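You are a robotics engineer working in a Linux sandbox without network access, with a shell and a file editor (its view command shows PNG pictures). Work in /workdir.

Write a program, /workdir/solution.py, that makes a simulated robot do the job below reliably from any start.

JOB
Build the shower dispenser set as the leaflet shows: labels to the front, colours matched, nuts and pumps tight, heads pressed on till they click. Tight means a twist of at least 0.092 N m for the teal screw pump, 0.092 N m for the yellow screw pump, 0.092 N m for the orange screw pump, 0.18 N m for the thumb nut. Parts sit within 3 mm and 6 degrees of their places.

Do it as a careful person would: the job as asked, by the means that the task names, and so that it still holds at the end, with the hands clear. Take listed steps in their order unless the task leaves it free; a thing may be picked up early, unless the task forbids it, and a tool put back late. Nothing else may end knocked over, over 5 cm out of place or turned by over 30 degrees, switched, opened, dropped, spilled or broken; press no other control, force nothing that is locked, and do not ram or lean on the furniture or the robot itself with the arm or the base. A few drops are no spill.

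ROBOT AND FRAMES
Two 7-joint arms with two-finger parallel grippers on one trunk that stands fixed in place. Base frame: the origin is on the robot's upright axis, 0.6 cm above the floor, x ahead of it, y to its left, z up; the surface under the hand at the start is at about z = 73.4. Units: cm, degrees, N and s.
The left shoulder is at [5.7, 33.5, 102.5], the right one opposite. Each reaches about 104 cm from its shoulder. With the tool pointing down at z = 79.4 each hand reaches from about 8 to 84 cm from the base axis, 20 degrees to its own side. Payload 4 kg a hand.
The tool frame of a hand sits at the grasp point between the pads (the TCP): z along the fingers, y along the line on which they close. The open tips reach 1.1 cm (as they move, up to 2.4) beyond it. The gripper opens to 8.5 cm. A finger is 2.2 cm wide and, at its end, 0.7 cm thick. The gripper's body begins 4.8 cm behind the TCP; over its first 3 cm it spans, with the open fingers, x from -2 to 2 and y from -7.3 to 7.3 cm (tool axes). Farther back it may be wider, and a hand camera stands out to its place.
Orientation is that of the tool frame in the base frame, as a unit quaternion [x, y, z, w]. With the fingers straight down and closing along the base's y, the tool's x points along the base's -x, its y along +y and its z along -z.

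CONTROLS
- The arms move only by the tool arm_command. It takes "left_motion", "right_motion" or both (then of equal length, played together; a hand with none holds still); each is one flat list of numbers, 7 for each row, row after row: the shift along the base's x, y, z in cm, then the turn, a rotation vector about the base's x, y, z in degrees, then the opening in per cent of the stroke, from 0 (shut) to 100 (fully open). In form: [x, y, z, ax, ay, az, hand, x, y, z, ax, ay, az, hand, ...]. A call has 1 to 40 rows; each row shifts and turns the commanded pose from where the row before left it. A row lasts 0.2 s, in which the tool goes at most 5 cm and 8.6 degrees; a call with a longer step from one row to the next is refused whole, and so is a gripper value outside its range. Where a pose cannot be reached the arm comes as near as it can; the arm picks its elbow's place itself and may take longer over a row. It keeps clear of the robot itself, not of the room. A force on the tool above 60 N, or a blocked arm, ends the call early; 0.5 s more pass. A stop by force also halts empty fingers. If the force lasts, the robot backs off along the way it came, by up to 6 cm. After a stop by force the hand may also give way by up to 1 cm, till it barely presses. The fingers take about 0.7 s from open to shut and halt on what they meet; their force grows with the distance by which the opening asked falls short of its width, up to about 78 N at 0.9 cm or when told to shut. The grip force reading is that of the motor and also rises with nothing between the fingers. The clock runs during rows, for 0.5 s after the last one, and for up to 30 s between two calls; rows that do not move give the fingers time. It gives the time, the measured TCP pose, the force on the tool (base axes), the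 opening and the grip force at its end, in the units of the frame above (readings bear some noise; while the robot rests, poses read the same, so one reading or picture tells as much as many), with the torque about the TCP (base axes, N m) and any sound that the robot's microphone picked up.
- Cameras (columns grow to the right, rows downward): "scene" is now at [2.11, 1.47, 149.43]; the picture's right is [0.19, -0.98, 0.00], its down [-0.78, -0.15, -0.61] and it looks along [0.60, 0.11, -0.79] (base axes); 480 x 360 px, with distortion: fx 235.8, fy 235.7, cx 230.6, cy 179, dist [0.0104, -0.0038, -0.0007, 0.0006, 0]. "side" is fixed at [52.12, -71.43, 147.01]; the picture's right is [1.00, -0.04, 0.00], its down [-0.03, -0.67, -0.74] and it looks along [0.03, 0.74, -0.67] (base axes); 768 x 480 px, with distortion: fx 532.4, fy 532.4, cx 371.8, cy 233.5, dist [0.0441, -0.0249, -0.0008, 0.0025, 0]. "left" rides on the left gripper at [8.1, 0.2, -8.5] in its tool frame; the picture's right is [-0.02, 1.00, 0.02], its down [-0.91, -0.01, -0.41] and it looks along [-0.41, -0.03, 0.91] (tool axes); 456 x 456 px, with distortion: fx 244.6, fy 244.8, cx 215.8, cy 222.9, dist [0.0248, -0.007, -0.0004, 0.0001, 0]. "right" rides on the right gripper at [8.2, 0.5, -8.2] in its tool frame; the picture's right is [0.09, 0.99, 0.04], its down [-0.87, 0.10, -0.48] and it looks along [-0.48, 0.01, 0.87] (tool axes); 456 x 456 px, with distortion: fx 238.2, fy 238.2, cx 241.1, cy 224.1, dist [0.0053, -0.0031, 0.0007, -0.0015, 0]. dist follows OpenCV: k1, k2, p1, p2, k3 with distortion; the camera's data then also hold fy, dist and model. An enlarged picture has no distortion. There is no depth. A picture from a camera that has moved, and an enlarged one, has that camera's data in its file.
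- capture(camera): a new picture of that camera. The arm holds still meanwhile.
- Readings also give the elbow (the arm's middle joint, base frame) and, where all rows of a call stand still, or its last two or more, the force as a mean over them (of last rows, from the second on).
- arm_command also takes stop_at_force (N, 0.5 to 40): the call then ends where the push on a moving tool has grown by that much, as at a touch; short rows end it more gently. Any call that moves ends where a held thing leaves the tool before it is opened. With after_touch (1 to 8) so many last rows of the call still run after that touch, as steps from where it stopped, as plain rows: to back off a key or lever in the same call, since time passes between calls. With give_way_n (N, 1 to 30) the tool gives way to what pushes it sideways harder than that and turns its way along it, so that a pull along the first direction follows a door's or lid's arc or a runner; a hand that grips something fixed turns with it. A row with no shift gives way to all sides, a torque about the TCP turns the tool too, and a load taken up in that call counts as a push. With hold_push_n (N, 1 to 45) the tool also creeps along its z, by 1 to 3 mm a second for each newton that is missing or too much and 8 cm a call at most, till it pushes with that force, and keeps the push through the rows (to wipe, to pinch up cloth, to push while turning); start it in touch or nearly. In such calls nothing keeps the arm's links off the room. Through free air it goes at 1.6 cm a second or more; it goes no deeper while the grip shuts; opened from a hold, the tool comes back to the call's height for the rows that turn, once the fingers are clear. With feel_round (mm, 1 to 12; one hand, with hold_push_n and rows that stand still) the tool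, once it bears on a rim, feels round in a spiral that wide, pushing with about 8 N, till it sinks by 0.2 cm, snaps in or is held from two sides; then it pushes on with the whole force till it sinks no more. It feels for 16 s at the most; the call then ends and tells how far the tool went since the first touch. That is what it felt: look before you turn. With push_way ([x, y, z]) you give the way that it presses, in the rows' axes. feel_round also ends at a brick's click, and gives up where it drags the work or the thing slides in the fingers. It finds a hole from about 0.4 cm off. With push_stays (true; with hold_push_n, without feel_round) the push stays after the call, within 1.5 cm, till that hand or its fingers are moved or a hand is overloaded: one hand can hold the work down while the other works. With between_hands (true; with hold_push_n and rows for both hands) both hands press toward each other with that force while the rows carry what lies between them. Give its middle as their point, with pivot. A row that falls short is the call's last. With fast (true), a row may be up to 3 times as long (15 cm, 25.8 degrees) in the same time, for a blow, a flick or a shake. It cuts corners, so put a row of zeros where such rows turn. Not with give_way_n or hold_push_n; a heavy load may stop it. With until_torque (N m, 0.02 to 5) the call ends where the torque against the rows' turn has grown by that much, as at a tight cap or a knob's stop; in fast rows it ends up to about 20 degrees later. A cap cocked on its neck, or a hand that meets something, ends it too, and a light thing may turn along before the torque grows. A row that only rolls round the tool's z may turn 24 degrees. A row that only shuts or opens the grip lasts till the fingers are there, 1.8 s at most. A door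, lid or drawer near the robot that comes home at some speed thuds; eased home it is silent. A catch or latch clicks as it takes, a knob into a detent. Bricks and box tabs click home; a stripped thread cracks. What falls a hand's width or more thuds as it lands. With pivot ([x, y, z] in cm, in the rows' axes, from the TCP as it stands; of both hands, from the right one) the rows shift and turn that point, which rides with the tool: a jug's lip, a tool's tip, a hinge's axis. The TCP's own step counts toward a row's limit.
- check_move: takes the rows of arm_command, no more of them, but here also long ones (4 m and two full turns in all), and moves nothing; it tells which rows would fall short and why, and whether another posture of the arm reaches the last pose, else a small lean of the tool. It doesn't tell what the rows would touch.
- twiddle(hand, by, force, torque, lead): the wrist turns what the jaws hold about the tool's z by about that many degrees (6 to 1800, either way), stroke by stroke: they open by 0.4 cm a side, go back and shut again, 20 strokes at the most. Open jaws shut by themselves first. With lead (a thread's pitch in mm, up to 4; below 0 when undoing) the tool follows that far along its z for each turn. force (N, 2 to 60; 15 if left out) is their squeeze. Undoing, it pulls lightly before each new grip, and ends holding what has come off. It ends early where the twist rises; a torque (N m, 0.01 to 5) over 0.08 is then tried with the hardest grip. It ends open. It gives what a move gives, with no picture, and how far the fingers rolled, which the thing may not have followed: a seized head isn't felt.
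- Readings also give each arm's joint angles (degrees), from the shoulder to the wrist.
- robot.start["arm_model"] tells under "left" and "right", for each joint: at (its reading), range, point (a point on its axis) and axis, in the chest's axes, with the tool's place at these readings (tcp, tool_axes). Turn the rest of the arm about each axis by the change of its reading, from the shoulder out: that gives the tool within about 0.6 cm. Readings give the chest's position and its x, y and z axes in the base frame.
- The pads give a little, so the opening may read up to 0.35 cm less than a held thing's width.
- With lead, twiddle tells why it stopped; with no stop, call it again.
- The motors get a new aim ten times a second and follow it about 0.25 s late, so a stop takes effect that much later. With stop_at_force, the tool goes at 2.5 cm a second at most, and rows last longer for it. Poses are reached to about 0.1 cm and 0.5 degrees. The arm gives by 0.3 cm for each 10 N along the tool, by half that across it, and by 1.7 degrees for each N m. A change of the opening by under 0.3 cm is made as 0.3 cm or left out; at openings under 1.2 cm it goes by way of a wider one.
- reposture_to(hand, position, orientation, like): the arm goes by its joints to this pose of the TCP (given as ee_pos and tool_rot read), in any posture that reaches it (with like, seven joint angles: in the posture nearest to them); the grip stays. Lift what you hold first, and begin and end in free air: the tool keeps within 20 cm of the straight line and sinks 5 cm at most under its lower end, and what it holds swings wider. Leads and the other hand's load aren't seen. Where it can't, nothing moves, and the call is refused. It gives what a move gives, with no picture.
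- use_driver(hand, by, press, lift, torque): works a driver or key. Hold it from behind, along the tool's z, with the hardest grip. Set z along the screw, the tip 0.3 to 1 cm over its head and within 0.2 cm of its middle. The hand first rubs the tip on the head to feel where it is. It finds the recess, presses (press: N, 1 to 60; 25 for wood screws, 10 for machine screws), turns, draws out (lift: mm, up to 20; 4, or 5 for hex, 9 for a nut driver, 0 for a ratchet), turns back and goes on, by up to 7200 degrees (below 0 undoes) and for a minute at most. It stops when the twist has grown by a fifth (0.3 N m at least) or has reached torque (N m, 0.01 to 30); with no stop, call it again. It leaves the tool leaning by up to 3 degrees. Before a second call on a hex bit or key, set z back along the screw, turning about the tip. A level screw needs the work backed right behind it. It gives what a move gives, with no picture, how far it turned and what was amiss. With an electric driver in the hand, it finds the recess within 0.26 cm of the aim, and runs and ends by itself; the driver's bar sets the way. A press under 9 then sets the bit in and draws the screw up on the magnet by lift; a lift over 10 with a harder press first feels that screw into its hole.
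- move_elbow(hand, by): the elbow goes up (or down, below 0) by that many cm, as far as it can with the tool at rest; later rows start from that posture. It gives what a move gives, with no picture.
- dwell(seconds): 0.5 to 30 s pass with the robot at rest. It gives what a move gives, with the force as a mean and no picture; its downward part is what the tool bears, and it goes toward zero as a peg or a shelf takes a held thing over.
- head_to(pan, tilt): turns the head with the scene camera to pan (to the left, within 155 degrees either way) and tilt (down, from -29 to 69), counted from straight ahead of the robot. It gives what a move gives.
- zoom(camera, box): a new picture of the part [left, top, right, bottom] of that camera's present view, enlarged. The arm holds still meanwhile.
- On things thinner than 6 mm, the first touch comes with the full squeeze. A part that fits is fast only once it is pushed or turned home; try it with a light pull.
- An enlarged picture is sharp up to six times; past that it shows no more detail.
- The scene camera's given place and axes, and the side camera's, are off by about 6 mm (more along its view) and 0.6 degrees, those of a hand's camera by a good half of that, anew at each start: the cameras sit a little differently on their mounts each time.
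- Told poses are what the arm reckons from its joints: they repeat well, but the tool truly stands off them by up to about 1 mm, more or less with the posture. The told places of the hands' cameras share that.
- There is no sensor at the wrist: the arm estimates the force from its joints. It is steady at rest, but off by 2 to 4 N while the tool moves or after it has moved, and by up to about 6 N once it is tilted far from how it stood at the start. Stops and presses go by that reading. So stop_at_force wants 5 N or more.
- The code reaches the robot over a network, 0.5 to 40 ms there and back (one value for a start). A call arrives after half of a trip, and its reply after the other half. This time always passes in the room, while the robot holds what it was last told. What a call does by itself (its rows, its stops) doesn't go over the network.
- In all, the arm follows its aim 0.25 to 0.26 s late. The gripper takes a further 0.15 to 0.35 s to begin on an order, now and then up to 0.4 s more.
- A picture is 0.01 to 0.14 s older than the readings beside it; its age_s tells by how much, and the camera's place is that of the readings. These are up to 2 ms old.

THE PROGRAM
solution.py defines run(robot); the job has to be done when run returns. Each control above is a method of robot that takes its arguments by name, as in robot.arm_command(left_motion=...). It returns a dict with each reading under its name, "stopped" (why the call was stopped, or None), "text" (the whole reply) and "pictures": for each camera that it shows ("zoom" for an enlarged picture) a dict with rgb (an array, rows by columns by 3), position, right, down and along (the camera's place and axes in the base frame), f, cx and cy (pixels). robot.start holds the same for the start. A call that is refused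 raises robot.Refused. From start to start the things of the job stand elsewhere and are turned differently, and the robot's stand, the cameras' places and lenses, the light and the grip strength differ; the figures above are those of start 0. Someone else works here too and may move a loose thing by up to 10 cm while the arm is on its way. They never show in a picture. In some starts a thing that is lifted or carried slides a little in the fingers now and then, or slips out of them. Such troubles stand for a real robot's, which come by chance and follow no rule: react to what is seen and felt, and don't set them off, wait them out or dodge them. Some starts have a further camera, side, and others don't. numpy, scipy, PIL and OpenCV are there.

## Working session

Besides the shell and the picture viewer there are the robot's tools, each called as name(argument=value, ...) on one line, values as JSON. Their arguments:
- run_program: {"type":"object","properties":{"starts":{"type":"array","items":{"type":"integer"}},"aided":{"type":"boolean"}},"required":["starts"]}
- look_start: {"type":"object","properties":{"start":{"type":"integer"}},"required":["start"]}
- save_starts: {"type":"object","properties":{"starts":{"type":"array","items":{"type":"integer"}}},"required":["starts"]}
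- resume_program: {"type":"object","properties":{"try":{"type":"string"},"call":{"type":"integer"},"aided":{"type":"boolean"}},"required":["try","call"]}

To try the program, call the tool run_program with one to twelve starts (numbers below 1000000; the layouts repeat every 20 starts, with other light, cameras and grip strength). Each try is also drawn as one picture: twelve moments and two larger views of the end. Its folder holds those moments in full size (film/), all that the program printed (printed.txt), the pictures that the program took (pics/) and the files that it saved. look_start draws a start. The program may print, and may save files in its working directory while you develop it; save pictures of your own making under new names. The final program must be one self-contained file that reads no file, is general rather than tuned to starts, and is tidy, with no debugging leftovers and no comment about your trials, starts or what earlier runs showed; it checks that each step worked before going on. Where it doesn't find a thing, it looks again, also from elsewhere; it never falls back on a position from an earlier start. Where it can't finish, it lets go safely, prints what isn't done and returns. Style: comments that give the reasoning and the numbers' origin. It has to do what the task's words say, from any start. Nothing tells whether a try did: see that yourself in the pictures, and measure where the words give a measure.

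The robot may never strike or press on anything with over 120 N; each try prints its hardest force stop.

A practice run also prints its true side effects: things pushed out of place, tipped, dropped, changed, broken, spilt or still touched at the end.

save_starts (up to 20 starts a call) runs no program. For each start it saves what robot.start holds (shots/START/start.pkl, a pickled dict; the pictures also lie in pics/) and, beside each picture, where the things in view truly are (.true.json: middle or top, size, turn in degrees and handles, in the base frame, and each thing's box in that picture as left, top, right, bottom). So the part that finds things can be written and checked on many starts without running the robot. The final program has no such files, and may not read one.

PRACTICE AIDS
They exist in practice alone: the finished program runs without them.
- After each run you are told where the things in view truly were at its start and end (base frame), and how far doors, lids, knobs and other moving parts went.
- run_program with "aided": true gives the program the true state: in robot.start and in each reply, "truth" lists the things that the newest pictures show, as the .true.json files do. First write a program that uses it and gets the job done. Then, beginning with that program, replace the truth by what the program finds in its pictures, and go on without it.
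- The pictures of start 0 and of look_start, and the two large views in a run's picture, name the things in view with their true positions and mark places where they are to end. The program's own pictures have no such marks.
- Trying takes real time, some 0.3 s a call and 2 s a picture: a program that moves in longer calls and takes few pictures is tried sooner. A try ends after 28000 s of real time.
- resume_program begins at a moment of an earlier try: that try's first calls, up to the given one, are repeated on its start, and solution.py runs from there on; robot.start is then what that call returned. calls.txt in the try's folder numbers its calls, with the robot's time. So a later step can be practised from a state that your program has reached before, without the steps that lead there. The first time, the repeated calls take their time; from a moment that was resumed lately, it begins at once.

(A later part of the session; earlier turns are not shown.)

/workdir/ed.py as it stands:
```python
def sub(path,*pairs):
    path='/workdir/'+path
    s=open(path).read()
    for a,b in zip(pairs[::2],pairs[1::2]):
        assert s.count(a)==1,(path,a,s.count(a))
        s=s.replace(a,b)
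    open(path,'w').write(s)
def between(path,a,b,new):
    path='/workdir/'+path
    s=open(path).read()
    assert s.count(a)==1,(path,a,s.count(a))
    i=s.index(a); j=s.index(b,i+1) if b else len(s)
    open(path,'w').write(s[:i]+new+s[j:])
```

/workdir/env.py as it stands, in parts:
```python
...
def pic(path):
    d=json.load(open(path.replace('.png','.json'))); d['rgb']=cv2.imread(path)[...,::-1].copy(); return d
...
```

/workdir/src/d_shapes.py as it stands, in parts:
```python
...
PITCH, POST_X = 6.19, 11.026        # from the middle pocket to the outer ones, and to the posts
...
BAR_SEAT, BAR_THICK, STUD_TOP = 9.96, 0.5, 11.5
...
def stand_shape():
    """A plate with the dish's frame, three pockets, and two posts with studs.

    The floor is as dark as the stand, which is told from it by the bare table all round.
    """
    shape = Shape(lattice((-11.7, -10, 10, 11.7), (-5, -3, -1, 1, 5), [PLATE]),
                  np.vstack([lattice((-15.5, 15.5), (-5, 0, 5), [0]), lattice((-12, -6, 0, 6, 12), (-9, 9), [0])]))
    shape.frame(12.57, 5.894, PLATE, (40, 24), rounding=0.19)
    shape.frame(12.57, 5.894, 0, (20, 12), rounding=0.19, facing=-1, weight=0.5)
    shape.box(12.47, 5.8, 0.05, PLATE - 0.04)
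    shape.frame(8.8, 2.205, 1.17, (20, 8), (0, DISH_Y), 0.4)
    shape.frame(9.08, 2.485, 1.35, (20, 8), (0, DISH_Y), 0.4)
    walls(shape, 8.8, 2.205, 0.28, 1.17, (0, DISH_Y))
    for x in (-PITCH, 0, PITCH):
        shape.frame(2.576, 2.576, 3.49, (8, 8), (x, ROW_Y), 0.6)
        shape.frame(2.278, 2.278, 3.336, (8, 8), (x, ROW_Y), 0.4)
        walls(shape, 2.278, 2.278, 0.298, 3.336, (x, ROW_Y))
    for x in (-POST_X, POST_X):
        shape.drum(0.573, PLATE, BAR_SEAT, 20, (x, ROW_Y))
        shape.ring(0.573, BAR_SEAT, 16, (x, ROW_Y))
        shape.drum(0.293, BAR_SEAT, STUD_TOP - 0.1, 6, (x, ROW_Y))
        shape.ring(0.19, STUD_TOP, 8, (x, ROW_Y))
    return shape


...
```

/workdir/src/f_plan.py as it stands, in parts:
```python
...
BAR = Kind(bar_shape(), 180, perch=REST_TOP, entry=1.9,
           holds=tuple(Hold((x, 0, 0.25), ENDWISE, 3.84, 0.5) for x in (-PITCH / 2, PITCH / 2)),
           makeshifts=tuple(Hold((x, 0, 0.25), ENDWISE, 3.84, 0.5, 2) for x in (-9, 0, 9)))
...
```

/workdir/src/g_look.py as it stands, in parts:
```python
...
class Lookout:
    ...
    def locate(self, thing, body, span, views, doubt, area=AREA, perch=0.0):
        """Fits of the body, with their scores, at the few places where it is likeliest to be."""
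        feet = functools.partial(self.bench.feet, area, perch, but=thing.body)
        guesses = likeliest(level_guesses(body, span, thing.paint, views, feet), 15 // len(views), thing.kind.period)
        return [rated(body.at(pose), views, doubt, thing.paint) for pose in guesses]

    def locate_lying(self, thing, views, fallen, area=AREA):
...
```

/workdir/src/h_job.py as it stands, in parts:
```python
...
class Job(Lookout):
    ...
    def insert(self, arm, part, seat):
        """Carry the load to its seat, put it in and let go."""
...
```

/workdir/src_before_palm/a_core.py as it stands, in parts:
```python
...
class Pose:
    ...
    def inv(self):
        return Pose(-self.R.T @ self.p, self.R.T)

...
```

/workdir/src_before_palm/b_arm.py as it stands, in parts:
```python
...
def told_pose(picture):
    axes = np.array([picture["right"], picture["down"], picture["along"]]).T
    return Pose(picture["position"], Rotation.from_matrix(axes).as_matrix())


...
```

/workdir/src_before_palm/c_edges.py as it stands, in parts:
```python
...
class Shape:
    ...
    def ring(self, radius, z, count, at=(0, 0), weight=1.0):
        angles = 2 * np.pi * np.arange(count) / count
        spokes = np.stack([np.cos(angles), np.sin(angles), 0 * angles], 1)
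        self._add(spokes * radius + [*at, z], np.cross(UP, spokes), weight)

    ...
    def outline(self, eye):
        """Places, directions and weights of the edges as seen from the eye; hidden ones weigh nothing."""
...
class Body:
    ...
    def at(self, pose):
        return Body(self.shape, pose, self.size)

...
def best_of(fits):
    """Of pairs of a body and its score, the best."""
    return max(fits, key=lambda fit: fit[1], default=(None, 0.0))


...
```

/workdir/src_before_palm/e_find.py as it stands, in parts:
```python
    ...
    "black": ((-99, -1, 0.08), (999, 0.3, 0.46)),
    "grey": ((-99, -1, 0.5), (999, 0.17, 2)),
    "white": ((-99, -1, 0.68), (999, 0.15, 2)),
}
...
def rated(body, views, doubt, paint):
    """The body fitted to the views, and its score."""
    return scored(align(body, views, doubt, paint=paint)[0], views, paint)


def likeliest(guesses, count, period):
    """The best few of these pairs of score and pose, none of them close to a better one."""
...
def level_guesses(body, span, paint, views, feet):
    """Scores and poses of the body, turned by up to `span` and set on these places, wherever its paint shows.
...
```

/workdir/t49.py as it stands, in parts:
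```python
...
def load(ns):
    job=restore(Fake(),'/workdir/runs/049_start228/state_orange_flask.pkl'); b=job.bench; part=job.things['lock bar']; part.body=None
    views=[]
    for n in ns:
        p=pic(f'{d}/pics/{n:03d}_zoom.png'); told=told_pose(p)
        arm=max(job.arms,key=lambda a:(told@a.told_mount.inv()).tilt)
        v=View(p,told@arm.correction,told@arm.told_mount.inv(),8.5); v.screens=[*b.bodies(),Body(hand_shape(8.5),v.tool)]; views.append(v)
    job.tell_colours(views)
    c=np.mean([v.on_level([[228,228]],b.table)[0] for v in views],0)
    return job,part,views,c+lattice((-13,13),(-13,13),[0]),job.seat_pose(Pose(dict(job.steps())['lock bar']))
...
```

```bash
cd /workdir && sed -n 1,399p src/c_edges.py
```

```text
# ---------------------------------------------------------------- edge models

class Shape:
    """A thing in its own frame: points on its edges, and solids that hide what lies behind them."""

    def __init__(self, core=None, halo=None):
        self.core, self.halo = core, halo       # points that show the thing's own colour, and points that must not
        self.samples = np.zeros((0, 11))        # place, direction, outward way, rounding, weight
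        self.boxes, self.drums = [], []

    def _add(self, places, ways, weight, rounding=0.0, outward=(0, 0, 0)):
        count = len(places)
        for side in {rounding, -rounding}:
            columns = [places, np.broadcast_to(ways, (count, 3)), np.broadcast_to(outward, (count, 3)),
                       np.full((count, 1), side), np.full((count, 1), weight)]
            self.samples = np.vstack([self.samples, np.hstack(columns)])

    def line(self, a, b, count, weight=1.0, rounding=0.0, outward=(0, 0, 0)):
        """A straight edge. With a rounding, a to b is the axis of a rod whose outline is meant."""
        a, b = np.array(a, float), np.array(b, float)
        places = a + np.outer((np.arange(count) + 0.7) / (count + 0.4), b - a)
        self._add(places, unit(b - a), weight, rounding, unit(np.array(outward, float)))

    def frame(self, half_x, half_y, z, counts, at=(0, 0), weight=1.0, rounding=0.0, facing=1):
        """Four level edges; rounded ones belong to the top (facing 1) or the foot (-1) of a block."""
        half_x, half_y, z = half_x - rounding, half_y - rounding, z - facing * rounding
        x, y = at
        for s in (-1, 1):
            self.line((x - half_x, y + s * half_y, z), (x + half_x, y + s * half_y, z), counts[0],
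                      weight, rounding, (0, s, facing))
            self.line((x + s * half_x, y - half_y, z), (x + s * half_x, y + half_y, z), counts[1],
                      weight, rounding, (s, 0, facing))

    def ring(self, radius, z, count, at=(0, 0), weight=1.0):
        angles = 2 * np.pi * np.arange(count) / count
        spokes = np.stack([np.cos(angles), np.sin(angles), 0 * angles], 1)
        self._add(spokes * radius + [*at, z], np.cross(UP, spokes), weight)

    def box(self, half_x, half_y, foot, top, at=(0, 0)):
        self.boxes.append(np.array([[at[0] - half_x, at[1] - half_y, foot], [at[0] + half_x, at[1] + half_y, top]]))

    def drum(self, radius, foot, top, count, at=(0, 0), weight=1.0):
        """An upright cylinder: a solid, and its two flanks as edges."""
        self.drums.append((np.array(at, float), radius, foot, top))
        self.line((*at, foot), (*at, top), count, weight, radius)

    def holding(self, other, place):
        """This shape with another one added at a place."""
        shape = Shape(self.core, self.halo)
        shape.samples = np.vstack([self.samples, other.samples + np.pad(place, (0, 8))])
        shape.boxes = self.boxes + [box + place for box in other.boxes]
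        shape.drums = self.drums + [(at + place[:2], radius, foot + place[2], top + place[2])
                                    for at, radius, foot, top in other.drums]
        return shape

    def hides(self, points, eye, swell=-0.03):
        """Which points have one of the solids, grown by `swell`, between them and the eye."""
        ray = eye - points
        ray[np.abs(ray) < 1e-9] = 1e-9
        hidden = np.zeros(len(points), bool)

        def crosses(low, high):
            a, b = (low - swell - points) / ray, (high + swell - points) / ray
            return np.maximum(np.minimum(a, b).max(1), 0) < np.minimum(np.maximum(a, b).min(1), 1)

        if not (self.boxes or self.drums) or not crosses(*self.corners[[0, -1]]).any():
            return hidden
        for low, high in self.boxes:
            hidden |= crosses(low, high)
        for at, radius, foot, top in self.drums:
            off, flat = points[:, :2] - at, (ray[:, :2] ** 2).sum(1)
            nearest = -(off * ray[:, :2]).sum(1) / flat
            half = np.sqrt(np.maximum(nearest ** 2 - ((off ** 2).sum(1) - (radius + swell) ** 2) / flat, 0))
            a, b = (foot - swell - points[:, 2]) / ray[:, 2], (top + swell - points[:, 2]) / ray[:, 2]
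            enter = np.maximum(np.maximum(nearest - half, np.minimum(a, b)), 0)
            hidden |= enter < np.minimum(np.minimum(nearest + half, np.maximum(a, b)), 1)
        return hidden

    def distance(self, points):
        """From each point to the nearest solid, below 0 inside one."""
        if len(points) > 3000:      # many are taken in halves, to spare memory
            return np.concatenate([self.distance(half) for half in np.array_split(points, 2)])
        beyond = [np.maximum(low - points, points - high) for low, high in self.boxes]
        beyond += [np.stack([norm(points[:, :2] - at) - radius, foot - points[:, 2], points[:, 2] - top], 1)
                   for at, radius, foot, top in self.drums]
        beyond = np.array(beyond)
        return (norm(np.maximum(beyond, 0)) + np.minimum(beyond.max(2), 0)).min(0)

    def corners(self):
        """The corners of the box round all solids."""
        ends = np.vstack(self.boxes + [[[*(at - radius), foot], [*(at + radius), top]]
                                       for at, radius, foot, top in self.drums])
        return np.array(list(itertools.product(*zip(ends.min(0), ends.max(0)))))

    def outline(self, eye):
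        """Places, directions and weights of the edges as seen from the eye; hidden ones weigh nothing."""
        places, ways, outward = self.samples[:, 0:3], self.samples[:, 3:6], self.samples[:, 6:9]
        rounding, weights = self.samples[:, 9:10], self.samples[:, 10]
        offset = rounding * unit(np.cross(ways, eye - places))
        outermost = (offset * outward).sum(1) >= 0.7 * norm(offset) * norm(outward)
        places = places + offset
        return places, ways, weights * (outermost & ~self.hides(places, eye))


class Body:
    """A shape at a pose and a size."""

    def __init__(self, shape, pose, size=1.0):
        self.shape, self.pose, self.size = shape, pose, size

    def __call__(self, points):
        return self.pose(np.asarray(points, float) * self.size)

    def local(self, points):
        return self.pose.inv()(points) / self.size

    def at(self, pose):
        return Body(self.shape, pose, self.size)

    @property
    def corners(self):
        return self(self.shape.corners)

    def distance(self, points):
        return self.shape.distance(self.local(points)) * self.size

    @property
    def middle(self):
        return self(self.shape.core.mean(0))

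    @property
    def foot(self):
        """The height of its lowest point."""
        edges = self.shape.samples
        level = norm((edges[:, 3:6] @ self.pose.R.T)[:, :2])
        return (self(edges[:, :3])[:, 2] - self.size * abs(edges[:, 9]) * level).min()

    def around(self, margin):
        """Points that enclose it with this much to spare."""
        return np.vstack([self.corners + margin * way for way in np.vstack([np.eye(3), -np.eye(3)])])

    def put_on(self, z):
        return self.at(self.pose.raised(z - self.foot))

    def hides(self, points, eye, swell):
        return self.shape.hides(self.local(points), self.local(eye), swell)

    def trace(self, view):
        """The edges in a view: places, pixels, normals in the picture and weights (0 where hidden)."""
        places, ways, weights = self.shape.outline(self.local(view.pose.p))
        places = self(places)
        pixels = view.project(places)
        along = unit(view.project(places + 0.01 * ways @ self.pose.R.T) - pixels)
        weights[weights > 0] *= view.shows(places[weights > 0])
        return places, pixels, along[:, ::-1] * [1, -1], weights


def sample(image, pixels):
    """Values of an image at an array of pixel places, 0 outside it."""
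    count = pixels.size // 2
    rows = np.zeros((count // 1024 + 1, 1024, 2), np.float32)       # remap wants a map of modest sides
    rows.reshape(-1, 2)[:count] = pixels.reshape(-1, 2)
    values = cv2.remap(image, rows, None, cv2.INTER_LINEAR)
    return values.reshape(-1, *image.shape[2:])[:count].reshape(pixels.shape[:-1] + image.shape[2:])


class Edges:
    """The edges in a picture. Their maps take far more memory than it does, so only the latest few are kept."""

    def __init__(self, rgb):
        self.rgb = rgb

    @functools.lru_cache(3)
    def gradients(self):
        """The colours' gradients along x and y, and the level below which they are only grain."""
        smooth = cv2.GaussianBlur(np.float32(self.rgb), (0, 0), 0.8)
        dx, dy = (cv2.Sobel(smooth, cv2.CV_32F, *order, scale=1 / 8) for order in ((1, 0), (0, 1)))
        return dx, dy, 1.0 + 1.5 * float(np.median(norm(dx[::4, ::4])))

    def nearest(self, pixels, normals, reach):
        """Along each normal: the way to the likeliest edge within reach, and its clearness (0 to 1)."""
        steps = np.arange(-np.ceil(reach) - 1, np.ceil(reach) + 2)
        along = normals[:, ::-1] * [1, -1]
        spots = (pixels[:, None, None] + steps[:, None, None] * normals[:, None, None]
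                 + np.array([-2.0, 0, 2.0])[:, None] * along[:, None, None])
        *gradients, grain = self.gradients()
        dx, dy = (sample(gradient, spots).mean(2) for gradient in gradients)
        across = norm(dx * normals[:, None, :1] + dy * normals[:, None, 1:])
        askew = norm(dx * along[:, None, :1] + dy * along[:, None, 1:])[:, 1:-1]
        before, peak, after = across[:, :-2], across[:, 1:-1], across[:, 2:]
        # An edge is a peak of the gradient well above the grain, and runs the same way as the model's.
        clear = peak ** 2 / (peak ** 2 + (1.5 * grain) ** 2) * ((peak >= before) & (peak > after))
        # A sharpened picture rings beside strong edges, so much weaker neighbours count for less.
        clear *= (askew < 0.5 * peak) * np.minimum(1, 3 * peak / (peak.max(1, keepdims=True) + 1e-6))
        best = np.argmax(clear * np.exp(-(steps[1:-1] / reach) ** 2), 1)
        rows = np.arange(len(best))
        a, b, c = before[rows, best], peak[rows, best], after[rows, best]       # a parabola's top, between the pixels
        return steps[best + 1] + np.clip((c - a) / np.maximum(2 * (2 * b - a - c), 1e-6), -1, 1), clear[rows, best]

    @functools.lru_cache(3)
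    def ridges(self):
        """Thin edges as vectors at twice their angle, so that the two sides of a line don't cancel."""
        dx, dy, grain = self.gradients()
        dot = functools.partial(np.einsum, "...c,...c")
        doubled = np.dstack([dot(dx, dx) - dot(dy, dy), 2 * dot(dx, dy)])
        power, angle = cv2.cartToPolar(*cv2.split(doubled))
        normal = np.dstack(cv2.polarToCart(None, angle / 2))
        here = np.dstack(np.indices(power.shape, np.int16)[::-1])
        ridge = (power >= sample(power, here + normal)) & (power > sample(power, here - normal))
        return doubled * (ridge / (power + (2 * grain) ** 2))[..., None]

    @functools.lru_cache(32)
    def spread(self, blur, step):
        """The ridges spread by `blur` pixels and at most 1 long: in thousandths, at every so many pixels."""
        spread = cv2.GaussianBlur(self.ridges(), (0, 0), blur)[::step, ::step]
        return np.int16(np.rint(spread * (1000 / np.maximum(norm(spread), 0.4 / blur))[..., None]))

    def field(self, pixels, blur):
        """The spread ridges at these places. Blurs come in steps of a quarter, so that a map serves many times."""
        blur = 1.25 ** round(np.log(max(blur, 1.0)) / np.log(1.25))
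        step = int(blur / 2) + 1
        return sample(self.spread(blur, step), pixels / step) * np.float32(0.001)


# ---------------------------------------------------------------- fitting a body to pictures
#
# A "doubt" lists how far off a first guess may be: shifts along x, y, z (cm), turns about
# x, y, z (degrees) and the size (a fraction). A zero keeps that figure as it is.
#
# A fit is judged by the share of the model's edges that are found. Gloss and shade wash some out, so a true fit
# has 0.4 to 0.9; a false one gets up to about 0.3 by chance. The limits used below come from that.

def best_of(fits):
    """Of pairs of a body and its score, the best."""
    return max(fits, key=lambda fit: fit[1], default=(None, 0.0))


def changed(body, change, pivot):
    return Body(body.shape, body.pose.turned(change[3:6], pivot).moved(change[:3]), body.size * (1 + change[6]))


def pixels_per_cm(view, places):
    return view.f / max(float(np.median((places - view.pose.p) @ view.pose.R[:, 2])), 1.0)


def match(body, view, changes, pivot, blur, paint=None, most=160):
    """How well the body, changed in each of these ways, lies on edges (and on its own colour)."""
    places, _, normals, weights = body.trace(view)
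    chosen = np.flatnonzero(weights)
    if len(chosen) < 8:
        return np.zeros(len(changes))
    chosen = chosen[np.linspace(0, len(chosen) - 1, min(most, len(chosen))).astype(int)]
    places, weights, (x, y) = places[chosen], weights[chosen] / weights[chosen].sum(), normals[chosen].T

    def scores(batch):
        turns = Rotation.from_rotvec(batch[:, 3:6], degrees=True).as_matrix().transpose(0, 2, 1)
        origins = (body.pose.p - pivot) @ turns + pivot + batch[:, :3]

        def spots(points):
            return view.project((points - body.pose.p) @ (turns * (1 + batch[:, 6, None, None])) + origins[:, None])

        field = view.edges.field(spots(places), blur * pixels_per_cm(view, places))
        score = np.maximum(field[..., 0] * (x * x - y * y) + field[..., 1] * 2 * x * y, 0) @ weights
        if paint:
            score = (score + sample(view.paints[paint], spots(body(body.shape.core))).mean(1)) / 2
            if body.shape.halo is not None:
                score -= sample(view.paints[paint], spots(body(body.shape.halo))).mean(1) / 2
        return score

    return np.concatenate([scores(changes[first:first + 300]) for first in range(0, len(changes), 300)])


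def search(body, views, doubt, pivot, paint, count=1200):
    """The best few poses within the doubt: random tries, narrowed round the best as the blur shrinks."""
    radius = np.percentile(norm(body(body.shape.samples[:, :3]) - pivot), 80)
    lever = np.array([1, 1, 1, *[np.radians(radius)] * 3, radius])      # cm that a unit of each change moves an edge
    # The first blur is about as wide as the gaps between the tries, the last little more than a pixel.
    finest = 1.2 / max(pixels_per_cm(view, body.pose.p[None]) for view in views)
    blur = max((doubt * lever).max() / 7, finest)
    random = np.random.default_rng(0)
    changes = np.vstack([np.zeros(7), random.uniform(-1, 1, (2 * count, 7)) * doubt])
    for _ in range(2 + int(np.log(blur / finest) / np.log(1.6) + 0.99)):
        scores = sum(match(body, view, changes, pivot, max(blur, finest), paint) for view in views)
        best = []
        for change in changes[np.argsort(-scores)[:300]]:
            if len(best) < 12 and all(norm((change - other) * lever) > blur for other in best):
                best.append(change)
        steps = random.normal(size=(count, 7)) * np.minimum(doubt / 2, blur / lever)
        steps *= random.uniform(0.3, 1.3, (count, 1))
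        changes = np.clip(np.vstack([best, np.resize(best, (count, 7)) + steps]), -1.3 * doubt, 1.3 * doubt)
        blur = max(blur / 1.6, 0.7 * finest)
    distinct = [change for change in best if norm((change - best[0]) * lever) > 2.5 * finest]
    return best[:1] + distinct[:2]


def misfits(body, view, reach):
    """Compare the body's edges with the nearest ones in the view. For each visible edge point, returns its place,
    its misfit, what a shift of the point along x, y and z does to that, its weight and the clearness of its edge.
    """
    places, pixels, normals, weights = body.trace(view)
    places, pixels, normals, weights = (a[weights > 0] for a in (places, pixels, normals, weights))
    if len(places) < 8:
        return np.zeros((0, 3)), np.zeros(0), np.zeros((0, 3)), np.zeros(0), np.zeros(0)
    miss, clear = view.edges.nearest(pixels, normals, reach)
    slant = -((pixels - view.centre) * normals).sum(1, keepdims=True)
    pull = np.hstack([view.f * normals, slant]) @ view.pose.R.T / ((places - view.pose.p) @ view.pose.R[:, 2:])
    # One unit of misfit: a pixel, or the 0.02 cm to which models and arm poses are good.
    unit_miss = max(1.0, 0.02 * pixels_per_cm(view, places))
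    return places, miss / unit_miss, pull / unit_miss, weights, clear


def effects(places, pull, pivot, origin):
    """What each of the seven figures of a change does to the misfits."""
    growing = (pull * (places - origin)).sum(1, keepdims=True)
    return np.hstack([pull, np.radians(np.cross(places - pivot, pull)), growing])


def robust_step(rows, misses, trust, reach, doubt, change):
    """The change, improved by least squares that ignore far misses, and the weight left to each miss."""
    free, step = doubt > 0, np.zeros(len(doubt))
    prior, used = 1 / doubt[free] ** 2, rows[:, free]
    for _ in range(6):
        weights = trust / (1 + ((misses - rows @ step) / (0.6 * reach)) ** 2) ** 2
        step[free] = np.linalg.solve(used.T @ (used * weights[:, None]) + np.diag(prior),
                                     used.T @ (weights * misses) - prior * change[free])
    return change + step, weights


def polish(body, views, doubt, pivot, change):
    """Pull the body onto the nearest edges. Returns it and the share of its edges found."""
    for reach in (4, 3, 2, 2):      # pixels
        now = changed(body, change, pivot)
        places, misses, pull, weights, clear = map(np.concatenate, zip(*(misfits(now, view, reach) for view in views)))
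        if not len(places):
            return body, 0.0
        rows = effects(places, pull, pivot + change[:3], now.pose.p)
        change, found = robust_step(rows, misses, weights * clear, reach, doubt, change)
    return changed(body, change, pivot), float(found.sum() / weights.sum())


def align(body, views, doubt, pivot=None, paint=None):
    """Fit a body to the views. Returns it with the share of its edges that were found."""
    doubt = np.array(doubt, float)
    pivot = body.pose.p if pivot is None else np.asarray(pivot, float)
    return best_of(polish(body, views, doubt, pivot, change) for change in search(body, views, doubt, pivot, paint))


def shaken(body, views):
    """A fit may lock onto the wrong ones of several parallel edges, a wall's thickness apart.

    Nudge it about by that much, and keep whatever finds more edges.
    """
    random, best = np.random.default_rng(0), (body, 0.0)
    half = np.ptp(body.shape.corners, axis=0) / 2
    degrees_per_cm = np.degrees(1 / np.sqrt(half @ half - half ** 2))       # of a corner's way, about each of its axes
    for k in range(150):
        body = best[0]
        shift, swing = random.normal(0, 0.35 * bool(k), (2, 3)) * (random.random((2, 3)) < 0.5)
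        change = np.r_[body.pose.R @ shift, body.pose.R @ (swing * degrees_per_cm), 0]
        best = best_of([best, polish(body, views, np.array([1, 1, 1, 20, 20, 20, 0]), body.middle, change)])
    return best[0]


def adjust_cameras(body, cameras):
    """Fit a body on the table and the hand cameras' mounts together.

    Each camera comes as its views of its own pads and of the body. The pads fix its place, but its aim only
    to 0.3 degrees; views of one body from all round fix the aim. Returns the body, and each camera's
    correction in its tool frame.
    """
    # The unknowns: a change of the body, one of each camera, and the arm's own error at each view.
    doubt = np.r_[[1, 1, 1, 0, 0, 2, 0.03], ([0.5] * 6 + [0]) * len(cameras),
                  [0.03] * 3 * sum(len(views) for _, views in cameras)]
    change = np.zeros(len(doubt))

    def correction(k):
        return Pose(change[7 * k:7 * k + 3], turn(change[7 * k + 3:7 * k + 6]))

    for reach in (5, 4, 3, 2, 2, 2):
        now, terms, column = changed(body, change[:7], body.pose.p), [], 7 + 7 * len(cameras)
        for k, (pad_views, views) in enumerate(cameras, 1):
            for view in pad_views + views:
                of_body, seen = view in views, copy.copy(view)
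                seen.pose = view.tool @ correction(k) @ view.tool.inv() @ view.pose
                if of_body:
                    seen.pose = seen.pose.moved(change[column:column + 3])
                subject = now if of_body else Body(pads_shape(view.width), view.tool)
                places, misses, pull, weights, clear = misfits(subject, seen, reach)
                rows = np.zeros((len(places), len(change)))
                rows[:, 7 * k:7 * k + 7] = -effects(view.tool.inv()(places), pull @ view.tool.R, 0, 0)
                if of_body:
                    rows[:, :7], rows[:, column:column + 3] = effects(places, pull, now.pose.p, now.pose.p), -pull
                    column += 3
                terms.append((rows, misses, weights * clear * (1 if of_body else 0.3)))
        change, _ = robust_step(*map(np.concatenate, zip(*terms)), reach, doubt, change)
    return changed(body, change[:7], body.pose.p), [correction(k + 1) for k in range(len(cameras))]
```

```bash
cd /workdir && rm -rf src_048 && cp -r src src_048 && python - <<'E'
import sys; sys.path.insert(0,'/workdir')
from ed import *
sub('t49.py',"arm=max(job.arms,key=lambda a:(told@a.told_mount.inv()).tilt)","arm=max(job.arms,key=lambda a:sum((told_pose(pic(f'{d}/pics/{m:03d}_zoom.png'))@a.told_mount.inv()).tilt for m in ns))")
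E
time python t49.py
```

```text
(236, 238, 240) 0.33 [71.86 17.32 82.8 ] yaw -84 tilt 129 leaflet gap 1.2 21s
(243, 245, 247) 0.24 [68.74 18.34 77.42] yaw -84 tilt 109 leaflet gap 1.0 24s
(258, 260, 262) 0.39 [71.02 -0.83 76.78] yaw 96 tilt 97 leaflet gap 1.5 21s
(265, 267, 269) 0.11 [72.26 -0.61 81.91] yaw -79 tilt 156 leaflet gap 2.3 21s
(286, 288, 290) 0.12 [71.89  4.27 86.47] yaw -78 tilt 96 leaflet gap 4.4 24s
(324, 326, 328) 0.45 [68.69 17.44 78.09] yaw -84 tilt 99 leaflet gap 1.5 24s
(345, 347, 349) 0.72 [38.44 37.31 76.44] yaw 78 tilt 0 leaflet gap 30.6 22s
real	1m28.909s
user	2m38.369s
sys	0m0.228s
```

```bash
cd /workdir && cat src/f_plan.py
```

```text
# ---------------------------------------------------------------- the parts and the bench

@dataclasses.dataclass
class Hold:
    """A way to grip a part, from any side round the line on which the fingers close."""
    point: tuple            # between the pads
    yaws: tuple             # of the tool; at 0 the fingers close along the part's y. None: they close along its z
    width: float
    depth: float = 0.6      # how far the finger tips go past the point, coming from the part's top
    cost: float = 0.0       # costs rank the plans; 1 is about as bad as leaning the tool by 20 degrees


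@dataclasses.dataclass(eq=False)
class Kind:
    """How a kind of thing lies about, and is taken and put in; lengths are in its own frame."""
    shape: Shape
    period: float           # degrees after which its outline is the same again; 0 if it is round
    lies: tuple = ()        # rotation vectors: the ways in which it can rest, other than upright
    perch: float = 0.0      # how high over the table its lowest point is, as it is laid out
    holds: tuple = ()
    makeshifts: tuple = ()  # further holds, only good for moving it about the table
    entry: float = 0.0      # how far it travels down after it first meets its seat
    lift: float = 2.0       # how far it has to go straight up when it is taken
    drop: float = 0.0       # how far above its seat it is let go
    lead: float = 0.0       # of its thread, which begins `drop` above the seat
    tight: float = 0.0      # the twist that the job asks for, N m

    def lift_at(self, pose):
        return 2.0 if upset(pose) else self.lift


ENDWISE, ANY_WAY = (0, 180), range(0, 360, 15)
# A flat part that lies on its face is raised on end, a little past upright, and tips onto its feet from there.
FLIPS = ((0, 80, 0), (0, -80, 0), (0, 180, 0))

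STAND = Kind(stand_shape(), 360)
RACK = Kind(rack_shape(), 180)
REST = Kind(rest_shape(), 180)
LEAFLET = Kind(leaflet_shape(), 360)
CARTON = Kind(carton_shape(), 360, ((0, 90, 0), (0, -90, 0), (-90, 0, 0)))
# The holds and entries follow from the shapes above.
# No finger fits between the dish and the pockets, so the dish is held by its front wall.
DISH = Kind(dish_shape(), 180, FLIPS, entry=0.4,
            holds=(*(Hold((0, y, 0.95), ENDWISE, 0.29, 0.43) for y in (-1.985, 1.985)),
                   *(Hold((x, 0, 0.7), ENDWISE, 4.24, 0.5, 2) for x in (-7, 7))))
# The grid ends nearly flush in the dish, whose walls guide it over the last few millimetres.
GRID = Kind(grid_shape(), 180, FLIPS, entry=1.0, drop=0.5,
            holds=tuple(Hold((x, 0, 1.05), ENDWISE, 3.44, 0.33, abs(x) / 2) for x in (0, -6.7, 6.7)))
# A flask is held by its body or, where its faces are turned awkwardly for the arm, by its neck.
FLASK = Kind(flask_shape(), 90, ((90, 0, 0), (180, 0, 0)), entry=2.6, lift=3.0,
             holds=(Hold((0, 0, 7.3), (0, 90, 180, 270), 4.4, 1.3), Hold((0, 0, 10.0), ANY_WAY, 2.33, 0.85, 1.5)),
             makeshifts=(Hold((0, 0, 3.5), (0, 90, 180, 270), 4.4, cost=2),))
# The bar is held where the finger tips can pass between two flasks.
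BAR = Kind(bar_shape(), 180, perch=REST_TOP, entry=1.9,
           holds=tuple(Hold((x, 0, 0.25), ENDWISE, 3.84, 0.5) for x in (-PITCH / 2, PITCH / 2)),
           makeshifts=tuple(Hold((x, 0, 0.25), ENDWISE, 3.84, 0.5, 2) for x in (-9, 0, 9)))
# The studs have an M6 thread, the flasks' necks one of 3 mm pitch.
NUT = Kind(nut_shape(), 0, ((90, 0, 0),), entry=1.05, drop=0.6, lead=0.1, tight=0.18,
           holds=(Hold((0, 0, 0.7), ANY_WAY, 2.38, 0.5),), makeshifts=(Hold((0, 0, 0.58), None, 1.16, cost=1),))
# A fallen pump rests on its collar and on the end of its tube, 8 degrees off the level.
PUMP = Kind(pump_shape(), 0, ((82, 0, 0),), RACK_TOP - TUBE, entry=TUBE + 1.3, lift=TUBE + 1.0, drop=0.75, lead=0.3,
            tight=0.092, holds=(Hold((0, 0, 0.9), ANY_WAY, 2.86, 0.65),),
            makeshifts=(Hold((0, 0, 2.9), ANY_WAY, 0.78, cost=2), Hold((0, 0, -1.3), ANY_WAY, 1.1, cost=2),
                        *(Hold((0, 0, z), ANY_WAY, 0.44, cost=-z) for z in (-4, -7))))
# A fallen head rests on the tip of its spout, which dips by 13 degrees; to be righted it is gripped from back to tip.
HEAD = Kind(head_shape(), 360, (*(turn_of(turn((13, 0, 0)) @ turn((0, y, 0))) for y in (90, -90)), (0, 180, 0)),
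            entry=0.9, holds=(Hold((0, 0, 1.0), (90, 270, 70, 110, 250, 290), 2.1, 0.75),),
            makeshifts=(Hold((0, -1.08, 1.3), (5, -5, 175, 185), 4.3, 1.05, 1),
                        Hold((0, -1.08, 1.3), (13, -13, 167, 193), 4.3, 1.05, 3),
                        Hold((0, 0, 0.92), None, 1.83, cost=1),
                        Hold((0, -2.6, 1.37), None, 0.49, cost=2), Hold((0, -2.6, 1.37), (90, 270), 0.66, cost=2)))

HEADROOM = 17.5         # cm over the table: the finished set, the tallest loose thing, is about 15 cm high
TIPS = 2.6              # the most that the finger tips hang below the TCP


@dataclasses.dataclass(eq=False)
class Thing:
    """One thing on the table."""
    name: str
    kind: Kind
    paint: str
    body: Body = None       # None while it is in a hand or lost
    fast: bool = False      # whether it has clicked or been screwed on
    tried: tuple = ()       # tool poses at which a hand has gone for it; a further try had better be a different one

    def repeats(self, tools):
        """How often each of these tool poses has been tried, to within 1.5 cm and 25 degrees."""
        return sum((norm(tools.p - tried.p) < 1.5) & (norm(norm(tools.R - tried.R)) < 0.6) for tried in self.tried)


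@dataclasses.dataclass
class Grasp:
    """Which arm grips a part at which tool pose, and where it is to take it."""
    arm: Arm
    tool: Pose
    width: float
    cost: float = 0.0
    goal: Pose = None
    spare: float = 0.0      # how much wider than the part the fingers are opened


@dataclasses.dataclass
class Brace:
    """How an arm keeps the stand from turning."""
    arm: Arm
    way: list               # tool poses: clear of the stand, beside the bar, against it
    cost: float


def upset(pose):
    """0 for a thing that stands upright, 1 on its side, 2 on its head."""
    return int(np.searchsorted([25, 135], pose.tilt))


def pinch_pose(point, yaw, lean, depth, width):
    """The tool pose that has the point between the pads and the lowest finger corner `depth` under it.

    The tool leans about its closing line; a pad's corners have a radius of 0.5 cm, 0.6 cm off its middle.
    """
    axes = tool_pose(point, yaw, -lean * heading(yaw + 90))
    fingers, sine, cosine = axes.R[:, 2], abs(np.sin(np.radians(lean))), np.cos(np.radians(lean))
    if cosine < 0.49:       # from the side or from below: only a fallen thing is taken so
        return axes.moved((0.7 - tip_reach(width)) * fingers)
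    beyond = (depth - 0.6 * sine - 0.5 * (1 - cosine)) / cosine
    return axes.moved((beyond - tip_reach(width)) * fingers + 0.6 * fingers * [1, 1, 0])


def lowest_tip(tool, width):
    across, closing, along = np.moveaxis(abs(tool.R[..., 2, :]), -1, 0)
    return tool.p[..., 2] - (tip_reach(width) - 0.5) * along - 0.6 * across - 0.5 - (width / 2 + 0.7) * closing


@functools.cache
def holds_of(kind, size, makeshifts):
    """All ways to grip a part: tool poses in its frame, widths and costs."""
    ways = [(Pose(size * np.array(hold.point), turn((0 if hold.yaws else 90, 0, 0)))
             @ pinch_pose((0, 0, 0), yaw, lean, size * hold.depth, size * hold.width), size * hold.width, hold.cost)
            for hold in kind.holds + kind.makeshifts * makeshifts for yaw in hold.yaws or ENDWISE
            for lean in np.arange(-180, 180, 7.5)]
    tools, widths, costs = zip(*ways)
    return stacked(tools), np.array(widths), np.array(costs)


def arm_balls(arm, tool, width):
    """Balls (rows of centre and radius) that cover the forearm and the hand, but for its finger tips.

    The forearm is 12 cm thick. It is taken as twice that at the elbow, whose place the arm picks itself.
    """
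    hand = hand_balls(round(width, 1))
    hand = hand[hand[:, 3] > 0.5]
    forearm = arm.shoulder + arm.wrist(tool) - np.outer(np.linspace(0, arm.lower, 6), arm.forearm(tool))
    return np.column_stack([np.vstack([tool(hand[:, :3]), forearm]), np.r_[hand[:, 3], np.linspace(6.5, 12.5, 6)]])


def gap_between(balls, others):
    return (cdist(balls[:, :3], others[:, :3]) - balls[:, 3:] - others[:, 3]).min()


def longest_run(flags):
    """The indices of the longest unbroken run of true flags."""
    runs, count = ndimage.label(flags)
    return max((np.flatnonzero(runs == 1 + k) for k in range(count)), key=len, default=[])


def strain(arm, tools, rise, most_askew=0.6):
    """A cost that grows as the tool leans or nears the arm's limits, here or `rise` higher; infinite beyond them."""
    lean, askew = 180 - tools.tilt, abs(tools.R[..., 2, 1])
    slack = np.minimum(arm.slack(tools), arm.slack(tools.raised(rise)))
    cost = (0.5 * (lean > 1) + lean / 20 + 8 * askew + np.maximum(0, 3 - slack) / 6
            + np.maximum(0, abs(arm.roll(tools) - 180) - 110) / 40)
    # Leaning further, the wrist would come down among the things on the table.
    possible = arm.can_reach(tools) & arm.can_reach(tools.raised(rise)) & (lean < 63) & (askew < most_askew)
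    return np.where(possible, cost, np.inf)


class Bench:
    """Where everything is believed to be, and what that leaves free for the arms."""

    def __init__(self, arms, things):
        self.arms, self.things = arms, things
        self.table = 74.0       # its height: about as stated, till the stand has been measured
        self.top = None         # an outline within which there surely is table
        self.stand = None       # with the solids of all that has been built into it

    def other(self, arm):
        return self.arms[arm is self.arms[0]]

    def bodies(self, but=None):
        known = [self.stand, *(thing.body for thing in self.things)]
        return [body for body in known if body is not None and body is not but]

    def room(self, points, but=None):
        """The distance from each point to the nearest thing."""
        return np.min([body.distance(points) for body in self.bodies(but)], 0)

    def feet(self, area, perch, step, but=None):
        """Places in the area where something may rest: this high over the table or, if None, on any level face."""
        spots = lattice(*(np.arange(low, high, step) for low, high in area), [self.table + (perch or 0)])
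        places = [spots]
        for body in self.bodies(but) if perch is None else ():
            local = body.local(spots)[:, :2]
            for low, high in body.shape.boxes * bool(body.pose.tilt < 5):
                face = spots[((low[:2] < local) & (local < high[:2])).all(1)] * [1, 1, 0] + body(high)[2] * UP
                places.append(face[body.distance(face + 0.5 * UP) > 0.3])
        return np.vstack(places)

    def in_sight(self, points, eye, but):
        return ~np.any([body.hides(points, eye, 0.3) for body in self.bodies(but)], 0)

    def clearance(self, tools, width, load=None, but=None):
        """For each tool pose, the least gap (5 cm at most) of the hand and its load to the things around."""
        balls = hand_balls(round(width, 1))
        if load is not None:
            edges = load.shape.samples[::8]
            balls = np.vstack([balls, np.column_stack([load(edges[:, :3]), abs(edges[:, 9])])])
        centres = np.array([tool(balls[:, :3]) for tool in tools])
        radii = np.broadcast_to(balls[:, 3], centres.shape[:2])
        # Only the finger tips and the load may come near the table.
        gaps = np.where(radii > 0.8, centres[..., 2] - radii - self.table, 5.0)
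        for body in self.bodies(but):
            corners = body.corners
            near = np.maximum(corners.min(0) - centres, centres - corners.max(0)).max(2) < radii + 5
            if near.any():
                gaps[near] = np.minimum(gaps[near], body.distance(centres[near]) - radii[near])
        return np.minimum(gaps.min(1), 5.0)

    def inside_top(self, points):
        """How far inside the known part of the table each point lies."""
        return np.array([cv2.pointPolygonTest(self.top, point[:2].tolist(), True) for point in points])

    def cruising(self, arm, pose, height=HEADROOM):
        """The pose raised till the fingers and their load are at least this high over the table."""
        hang = TIPS if arm.load is None else max(TIPS, pose.p[2] - pose(arm.load.corners)[:, 2].min())
        return arm.drawn_in(pose.at_height(max(pose.p[2], self.table + height + hang)))

    def ways(self, arm, end):
        """Lists of poses that take the arm up, across and down to the end pose; low and straight ways first."""
        # A load is carried no higher than it has to be, since a fall from low down does no harm:
        # over the flat parts, over the pockets, over the flasks, or else over everything.
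        heights = [4.5, 9.0, 14.3] * (arm.load is not None) + [HEADROOM + extra for extra in (0, 5, 10, 16)]
        bends = ((0.5, 9), (1, 10), (0.01, 11), (0.5, 18))      # at which share of the way, and how far aside
        detours = [(0, np.zeros(3))]
        detours += [(share, by * heading(angle)) for share, by in bends for angle in range(0, 360, 45)]
        for height, (share, aside) in sorted(itertools.product(heights, detours),
                                             key=lambda option: option[0] + 0.4 * norm(option[1][1])):
            way = [self.cruising(arm, arm.pose, height), self.cruising(arm, end, height), end]
            if share:
                across = list(arm.legs(way))[1]
                way.insert(1, across[int(share * (len(across) - 1))].moved(aside))
            yield [b for a, b in zip([arm.pose] + way, way) if norm(step_between(a, b)) > 0.01] or [end]

    def route(self, arm, end):
        """The first way to the end pose that keeps 2 cm from everything, or else the one nearest to that."""
        best, other = (-np.inf, None), self.other(arm)
        in_the_way = arm_balls(other, other.pose, other.width)
        for way in self.ways(arm, end):
            path = stacked([pose for leg in arm.legs(way, 2.0) for pose in leg])
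            room = arm.slack(path).min() + 0.6
            if arm.load is not None:        # if it slips, it is to fall on the table
                inside = self.inside_top(path.p)
                room = min(room, inside.min() + 2 - min(0, inside[0], inside[-1]))
            if room < best[0]:
                continue
            gaps = np.minimum(self.clearance(path, arm.width, arm.load),
                              [gap_between(arm_balls(arm, pose, arm.width), in_the_way) for pose in path])
            # Near its ends, a way can't have much more room than they have.
            near_ends = [gaps[k] - 0.1 - 0.25 * abs(gaps[k]) + norm(path.p - path.p[k]) / 8 for k in (0, -1)]
            room = min(room, (gaps - np.minimum(2.0, np.min(near_ends, 0))).min())
            if room > 0:
                return way
            if gaps.min() > min(0.1, gaps[0] - 0.1, gaps[-1] - 0.1):
                best = max(best, (room, way), key=lambda option: option[0])
        if best[1] is None:
            raise Setback(f"the {arm.side} arm has no free way")
        return best[1]

    def off_floor(self, tools, widths, body):
        """The tool poses, raised where the tips would scrape what the body lies on. The bar's rest is open."""
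        floor = self.table if body.shape is BAR.shape else max(self.table, body.foot)
        return tools.raised(np.maximum(0, floor + 0.12 - lowest_tip(tools, widths)))

    def cramping(self, tool, width, rise, but):
        """A cost for lack of room round a grasp and on the way up from it; infinite if there is none."""
        gaps = self.clearance([tool.raised(by) for by in (0, 1.3, 1.3 + rise / 2, 1.3 + rise)], width, but=but)
        # At the grasp itself the tips are always close over whatever the part rests on.
        return np.inf if gaps.min() < 0.02 else max(0, 1.5 - gaps[1:].min())

    def plan(self, part, pose, goals, seated):
        """The easiest grasp with which one arm can take the part from the pose to one of the goals, or None."""
        kind, body = part.kind, part.body
        entry, drop = (kind.entry, kind.drop) if seated else (2.0, 0.0)
        holds, widths, costs = holds_of(kind, body.size, not seated)
        tools = self.off_floor(pose @ holds, widths, body.at(pose))
        taking = np.array([strain(arm, tools, kind.lift_at(pose) + 1) for arm in self.arms])
        taking += costs + part.repeats(tools) ** 2
        usable = np.isfinite(taking).any(0)
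        tools, widths, taking = tools[usable], widths[usable], taking[:, usable]
        ends = stacked(goals)[None] @ (pose.inv() @ tools)[:, None]
        totals = taking[..., None] + np.array([strain(arm, ends, entry + 1.5) for arm in self.arms])
        if not seated:
            totals += norm(stacked(goals).p - pose.p) / 40
        elif kind is HEAD:      # reaching out by more than 72 cm, an arm is too soft to press steadily with 36 N
            totals += [np.maximum(0, norm((ends.p - arm.shoulder)[..., :2]) - 72) / 2 for arm in self.arms]

        @functools.cache
        def cramping_to_take(k):
            """The cost, and how much wider than the part the fingers can open: 1 cm a side, or barely enough."""
            balls = hand_balls(round(widths[k], 1))
            gaps = body.at(pose).distance(tools[k](balls[:, :3])) - balls[:, 3]
            if gaps[balls[:, 3] > 0.8].min() < 0.1 or gaps.min() < -0.3:     # the part itself is in the hand's way
                return np.inf, 0
            return min((2 * self.cramping(tools[k], widths[k] + spare, 7, body) + cost, spare)
                       for spare, cost in ((2.0, 0), (0.7, 4)))

        # Room is slow to work out, so that is done for the easiest grasps first, and only while one can still win.
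        best = Grasp(None, None, 0, np.inf)
        for a, k, g in zip(*np.unravel_index(np.argsort(totals, None, "stable")[:3000], totals.shape)):
            if totals[a, k, g] >= best.cost - 0.1:
                break
            cost, spare = cramping_to_take(k)
            cost += totals[a, k, g]
            if cost < best.cost - 0.1:
                cost += self.cramping(ends[k, g].raised(drop), widths[k] + 0.3, entry, body)
                if cost < best.cost:
                    best = Grasp(self.arms[a], tools[k], widths[k], cost, goals[g], spare)
        return best if best.arm else None

    def free_places(self, part, body, level):
        """Poses, upset to this level, in which the part could be set down: at roomy spots nearby, in easy reach."""
        spots = lattice(range(100), range(-60, 80), [self.table + 0.5])
        room = np.minimum(self.inside_top(spots) + 1, self.room(spots, body))

        def room_at(points):
            return sample(room.reshape(100, -1), points[:, 1::-1] + [60, 0]).min()

        above = Pose(spots + 20 * UP, np.broadcast_to(FINGERS_DOWN, (len(spots), 3, 3)))
        merit = np.minimum(room, 7) + np.clip(np.min([arm.slack(above) for arm in self.arms], 0), -20, 6) / 3
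        merit = np.where(room < 2.5, -np.inf, merit - norm(spots - body.pose.p) / 25)
        lies = [lie for lie in map(turn, ((0, 0, 0), *part.kind.lies)) if upset(Pose(R=lie)) == level]
        places = []
        for _ in range(8):
            spot = spots[merit.argmax()]
            merit[norm(spots - spot) < 8] = -np.inf
            for lie, yaw in itertools.product(lies, range(0, 360, 30)):
                there = body.at(Pose(R=turn(yaw * UP) @ lie))
                there = there.at(there.pose.moved(spot - there.corners.mean(0))).put_on(self.table)
                if room_at(there(there.shape.samples[:, :3])) > 1.5:
                    places.append(there.pose)
        if not places:
            raise Setback("there is no room to set it down")
        return places

    def plan_move(self, part, goals, seated):
        """The next move toward one of the goals: straight there or, if that is hard, to a free place first."""
        best = self.plan(part, part.body.pose, goals, seated)
        level = max(upset(part.body.pose), part.kind is PUMP)       # a pump cannot stand on the table
        if best is None or best.cost > 5 + 6 * level:       # to right a thing, the tool has to lean in any case
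            for place in self.free_places(part, part.body, level):
                first = self.plan(part, part.body.pose, [place], False)
                if first and (best is None or first.cost + 3 < best.cost):
                    second = self.plan(part, place, goals, seated)
                    first.cost += 3 + (second.cost if second else np.inf)
                    if first.cost < (best.cost if best else np.inf):
                        best = first
        if best is None:
            raise Setback("neither arm can take it there")
        return best

    def braces(self, arm, part):
        """Ways for the arm to keep the stand from turning with the part: a pad of the open hand at the bar's edge.

        It does not grip, so it can lean both along the bar and across it, out of the other arm's way.
        """
        stand = self.stand
        for x in (-POST_X, -PITCH / 2, PITCH / 2, POST_X):
            lever = x - stand.local(part.body.pose.p)[0]
            if abs(lever) <= 9:     # the two hands would be in each other's way
                continue
            # In this frame, on the bar's middle line, the bar would move along y.
            frame = Pose(stand((x, ROW_Y, BAR_SEAT + BAR_THICK / 2)), stand.pose.R @ turn(180 * (lever > 0) * UP))
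            # A pad that leans out by much would lift the bar like a wedge.
            for along, over, yaw in itertools.product(range(-60, 61, 15), (-24, -12, 0, 15, 30, 45), ENDWISE):
                R = turn((over, 0, 0)) @ turn((0, along, 0)) @ turn(yaw * UP) @ FINGERS_DOWN
                out = turn((over, 0, 0))[:, 1]
                edges = np.array([(0, 1.92, -0.25), (0, 1.92, 0.25), (0, 1.2, 1.41)])       # the bar's two, and a nut's
                pad = stand.size * (edges[1] + ((edges - edges[1]) @ out).max() * out) + 0.12 * out
                tool = frame @ Pose(pad - STROKE / 2 * out - (tip_reach(STROKE) - 0.9) * R[:, 2], R)
                cost = strain(arm, tool, 4, 0.75) - 6 * abs(out[2]) + 6 * part.repeats(tool)
                beside = tool.moved(0.7 * frame.R @ out)
                if np.isfinite(cost) and self.clearance([tool, *map(beside.backed, range(5))], STROKE).min() > 0:
                    yield Brace(arm, [beside.backed(4), beside, tool], cost / 4 + 10 / abs(lever))

    def plan_screwing(self, part, proud, at_hand):
        """For a part that has `proud` cm to go: the grasp that begins a stroke, the stroke's angle, and the brace.

        Long strokes with an upright tool are best, but the turning hand has to keep clear of the bracing arm.
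        """
        body, hold = part.body, part.kind.holds[0]
        axis, width, best, least = body(hold.point) - proud * UP, body.size * hold.width, None, np.inf
        braces = {arm: sorted(self.braces(self.other(arm), part), key=lambda brace: brace.cost) for arm in self.arms}
        rolls = range(310, 49, -10)     # the wrist's whole range, but for a margin
        for lean, arm in itertools.product((0, -4, -8, -12, -17, -23), self.arms):
            behind = bearing(axis - arm.shoulder)
            tools = stacked([pinch_pose(axis, behind + roll, lean, body.size * hold.depth, width) for roll in rolls])
            good = (self.clearance(tools, width + 1.0, but=body) > 0.1) & arm.can_reach(tools.raised(2))
            sweep = [arm_balls(arm, tool, width + 1.0) for tool in tools]
            for brace in braces[arm] * int(good.sum() > 4):
                cost = bool(lean) + abs(lean) / 10 + 0.5 * (arm is not at_hand) + brace.cost
                if cost + 30 / good.sum() >= least:
                    break
                helper = np.vstack([arm_balls(brace.arm, tool, STROKE)
                                    for tool in (brace.way[-1], brace.way[0].raised(4))])
                gaps = np.array([gap_between(balls, helper) for balls in sweep])
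                for gap, risk in ((5, 0), (2, 1.5), (0, 5)):
                    free = longest_run(good & (gaps > gap))
                    if len(free) > 4:
                        first = tools[free[0]]
                        total = cost + risk + 30 / len(free) + max(0, 1 - arm.slack(first))
                        if total < least:
                            best, least = (Grasp(arm, first.raised(proud), width), 10 * (len(free) - 1), brace), total
        if best is None:
            raise Setback("the arms have no room to turn it")
        return best
```

```bash
cd /workdir && cat > /tmp/e1.py <<'E'
from ed import *
sub('src/e_find.py','(999, 0.17, 2)','(999, 0.15, 2)','((-99, -1, 0.68), (999, 0.15, 2))','((-99, -1, 0.68), (999, 0.14, 2))')
sub('src/d_shapes.py','''    for x in (-PITCH, 0, PITCH):
        shape.ring(1.252, BAR_THICK, 30, (x, 0))
    for x in (-POST_X, POST_X):
        shape.ring(0.358, BAR_THICK, 16, (x, 0))
''','''    for z in (0, BAR_THICK):
        for x in (-PITCH, 0, PITCH):
            shape.ring(1.252, z, 30, (x, 0))
        for x in (-POST_X, POST_X):
            shape.ring(0.358, z, 16, (x, 0))
''')
sub('src/g_look.py','''        """Fits of the body, with their scores, at the few places where it is likeliest to be."""
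        feet = functools.partial(self.bench.feet, area, perch, but=thing.body)
        guesses = likeliest(level_guesses(body, span, thing.paint, views, feet), 15 // len(views), thing.kind.period)
        return [rated(body.at(pose), views, doubt, thing.paint) for pose in guesses]
''','''        """Fits of the body, with their scores, at the few likeliest places; at more of them while none fits well."""
        feet = functools.partial(self.bench.feet, area, perch, but=thing.body)
        few, fits = 15 // len(views), []
        for pose in likeliest(level_guesses(body, span, thing.paint, views, feet), 3 * few, thing.kind.period):
            fits.append(rated(body.at(pose), views, doubt, thing.paint))
            if len(fits) >= few and best_of(fits)[1] > 0.5:
                break
        return fits
''')
E
PYTHONPATH=. python /tmp/e1.py; python - <<'E'
import sys; sys.path.insert(0,'/workdir')
from env import *
# are the underside's rings hidden from above, and how much do they add to "whole"?
s=BAR.shape; w=s.outline(np.array([0,-20,30.]))[2]; print(w.sum(), (w>0).sum(), len(w)); print(w[s.samples[:,2]==0].sum())
E
time python t49.py
```

```text
270.0 290 472
20.0
(236, 238, 240) 0.38 [70.21 12.64 77.36] yaw 96 tilt 76 leaflet gap 1.2 26s
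(243, 245, 247) 0.35 [70.03 15.5  77.2 ] yaw 96 tilt 71 leaflet gap 1.0 25s
(258, 260, 262) 0.38 [70.46 -0.26 76.74] yaw -84 tilt 83 leaflet gap 1.1 25s
(265, 267, 269) 0.02 [72.71 -0.29 83.38] yaw 105 tilt 52 leaflet gap 3.5 23s
(286, 288, 290) none
(324, 326, 328) 0.38 [70.09  8.35 78.37] yaw -84 tilt 98 leaflet gap 1.3 30s
(345, 347, 349) 0.72 [38.44 37.31 76.44] yaw 78 tilt 0 leaflet gap 30.6 26s
real	1m41.692s
user	3m1.827s
sys	0m0.216s
```

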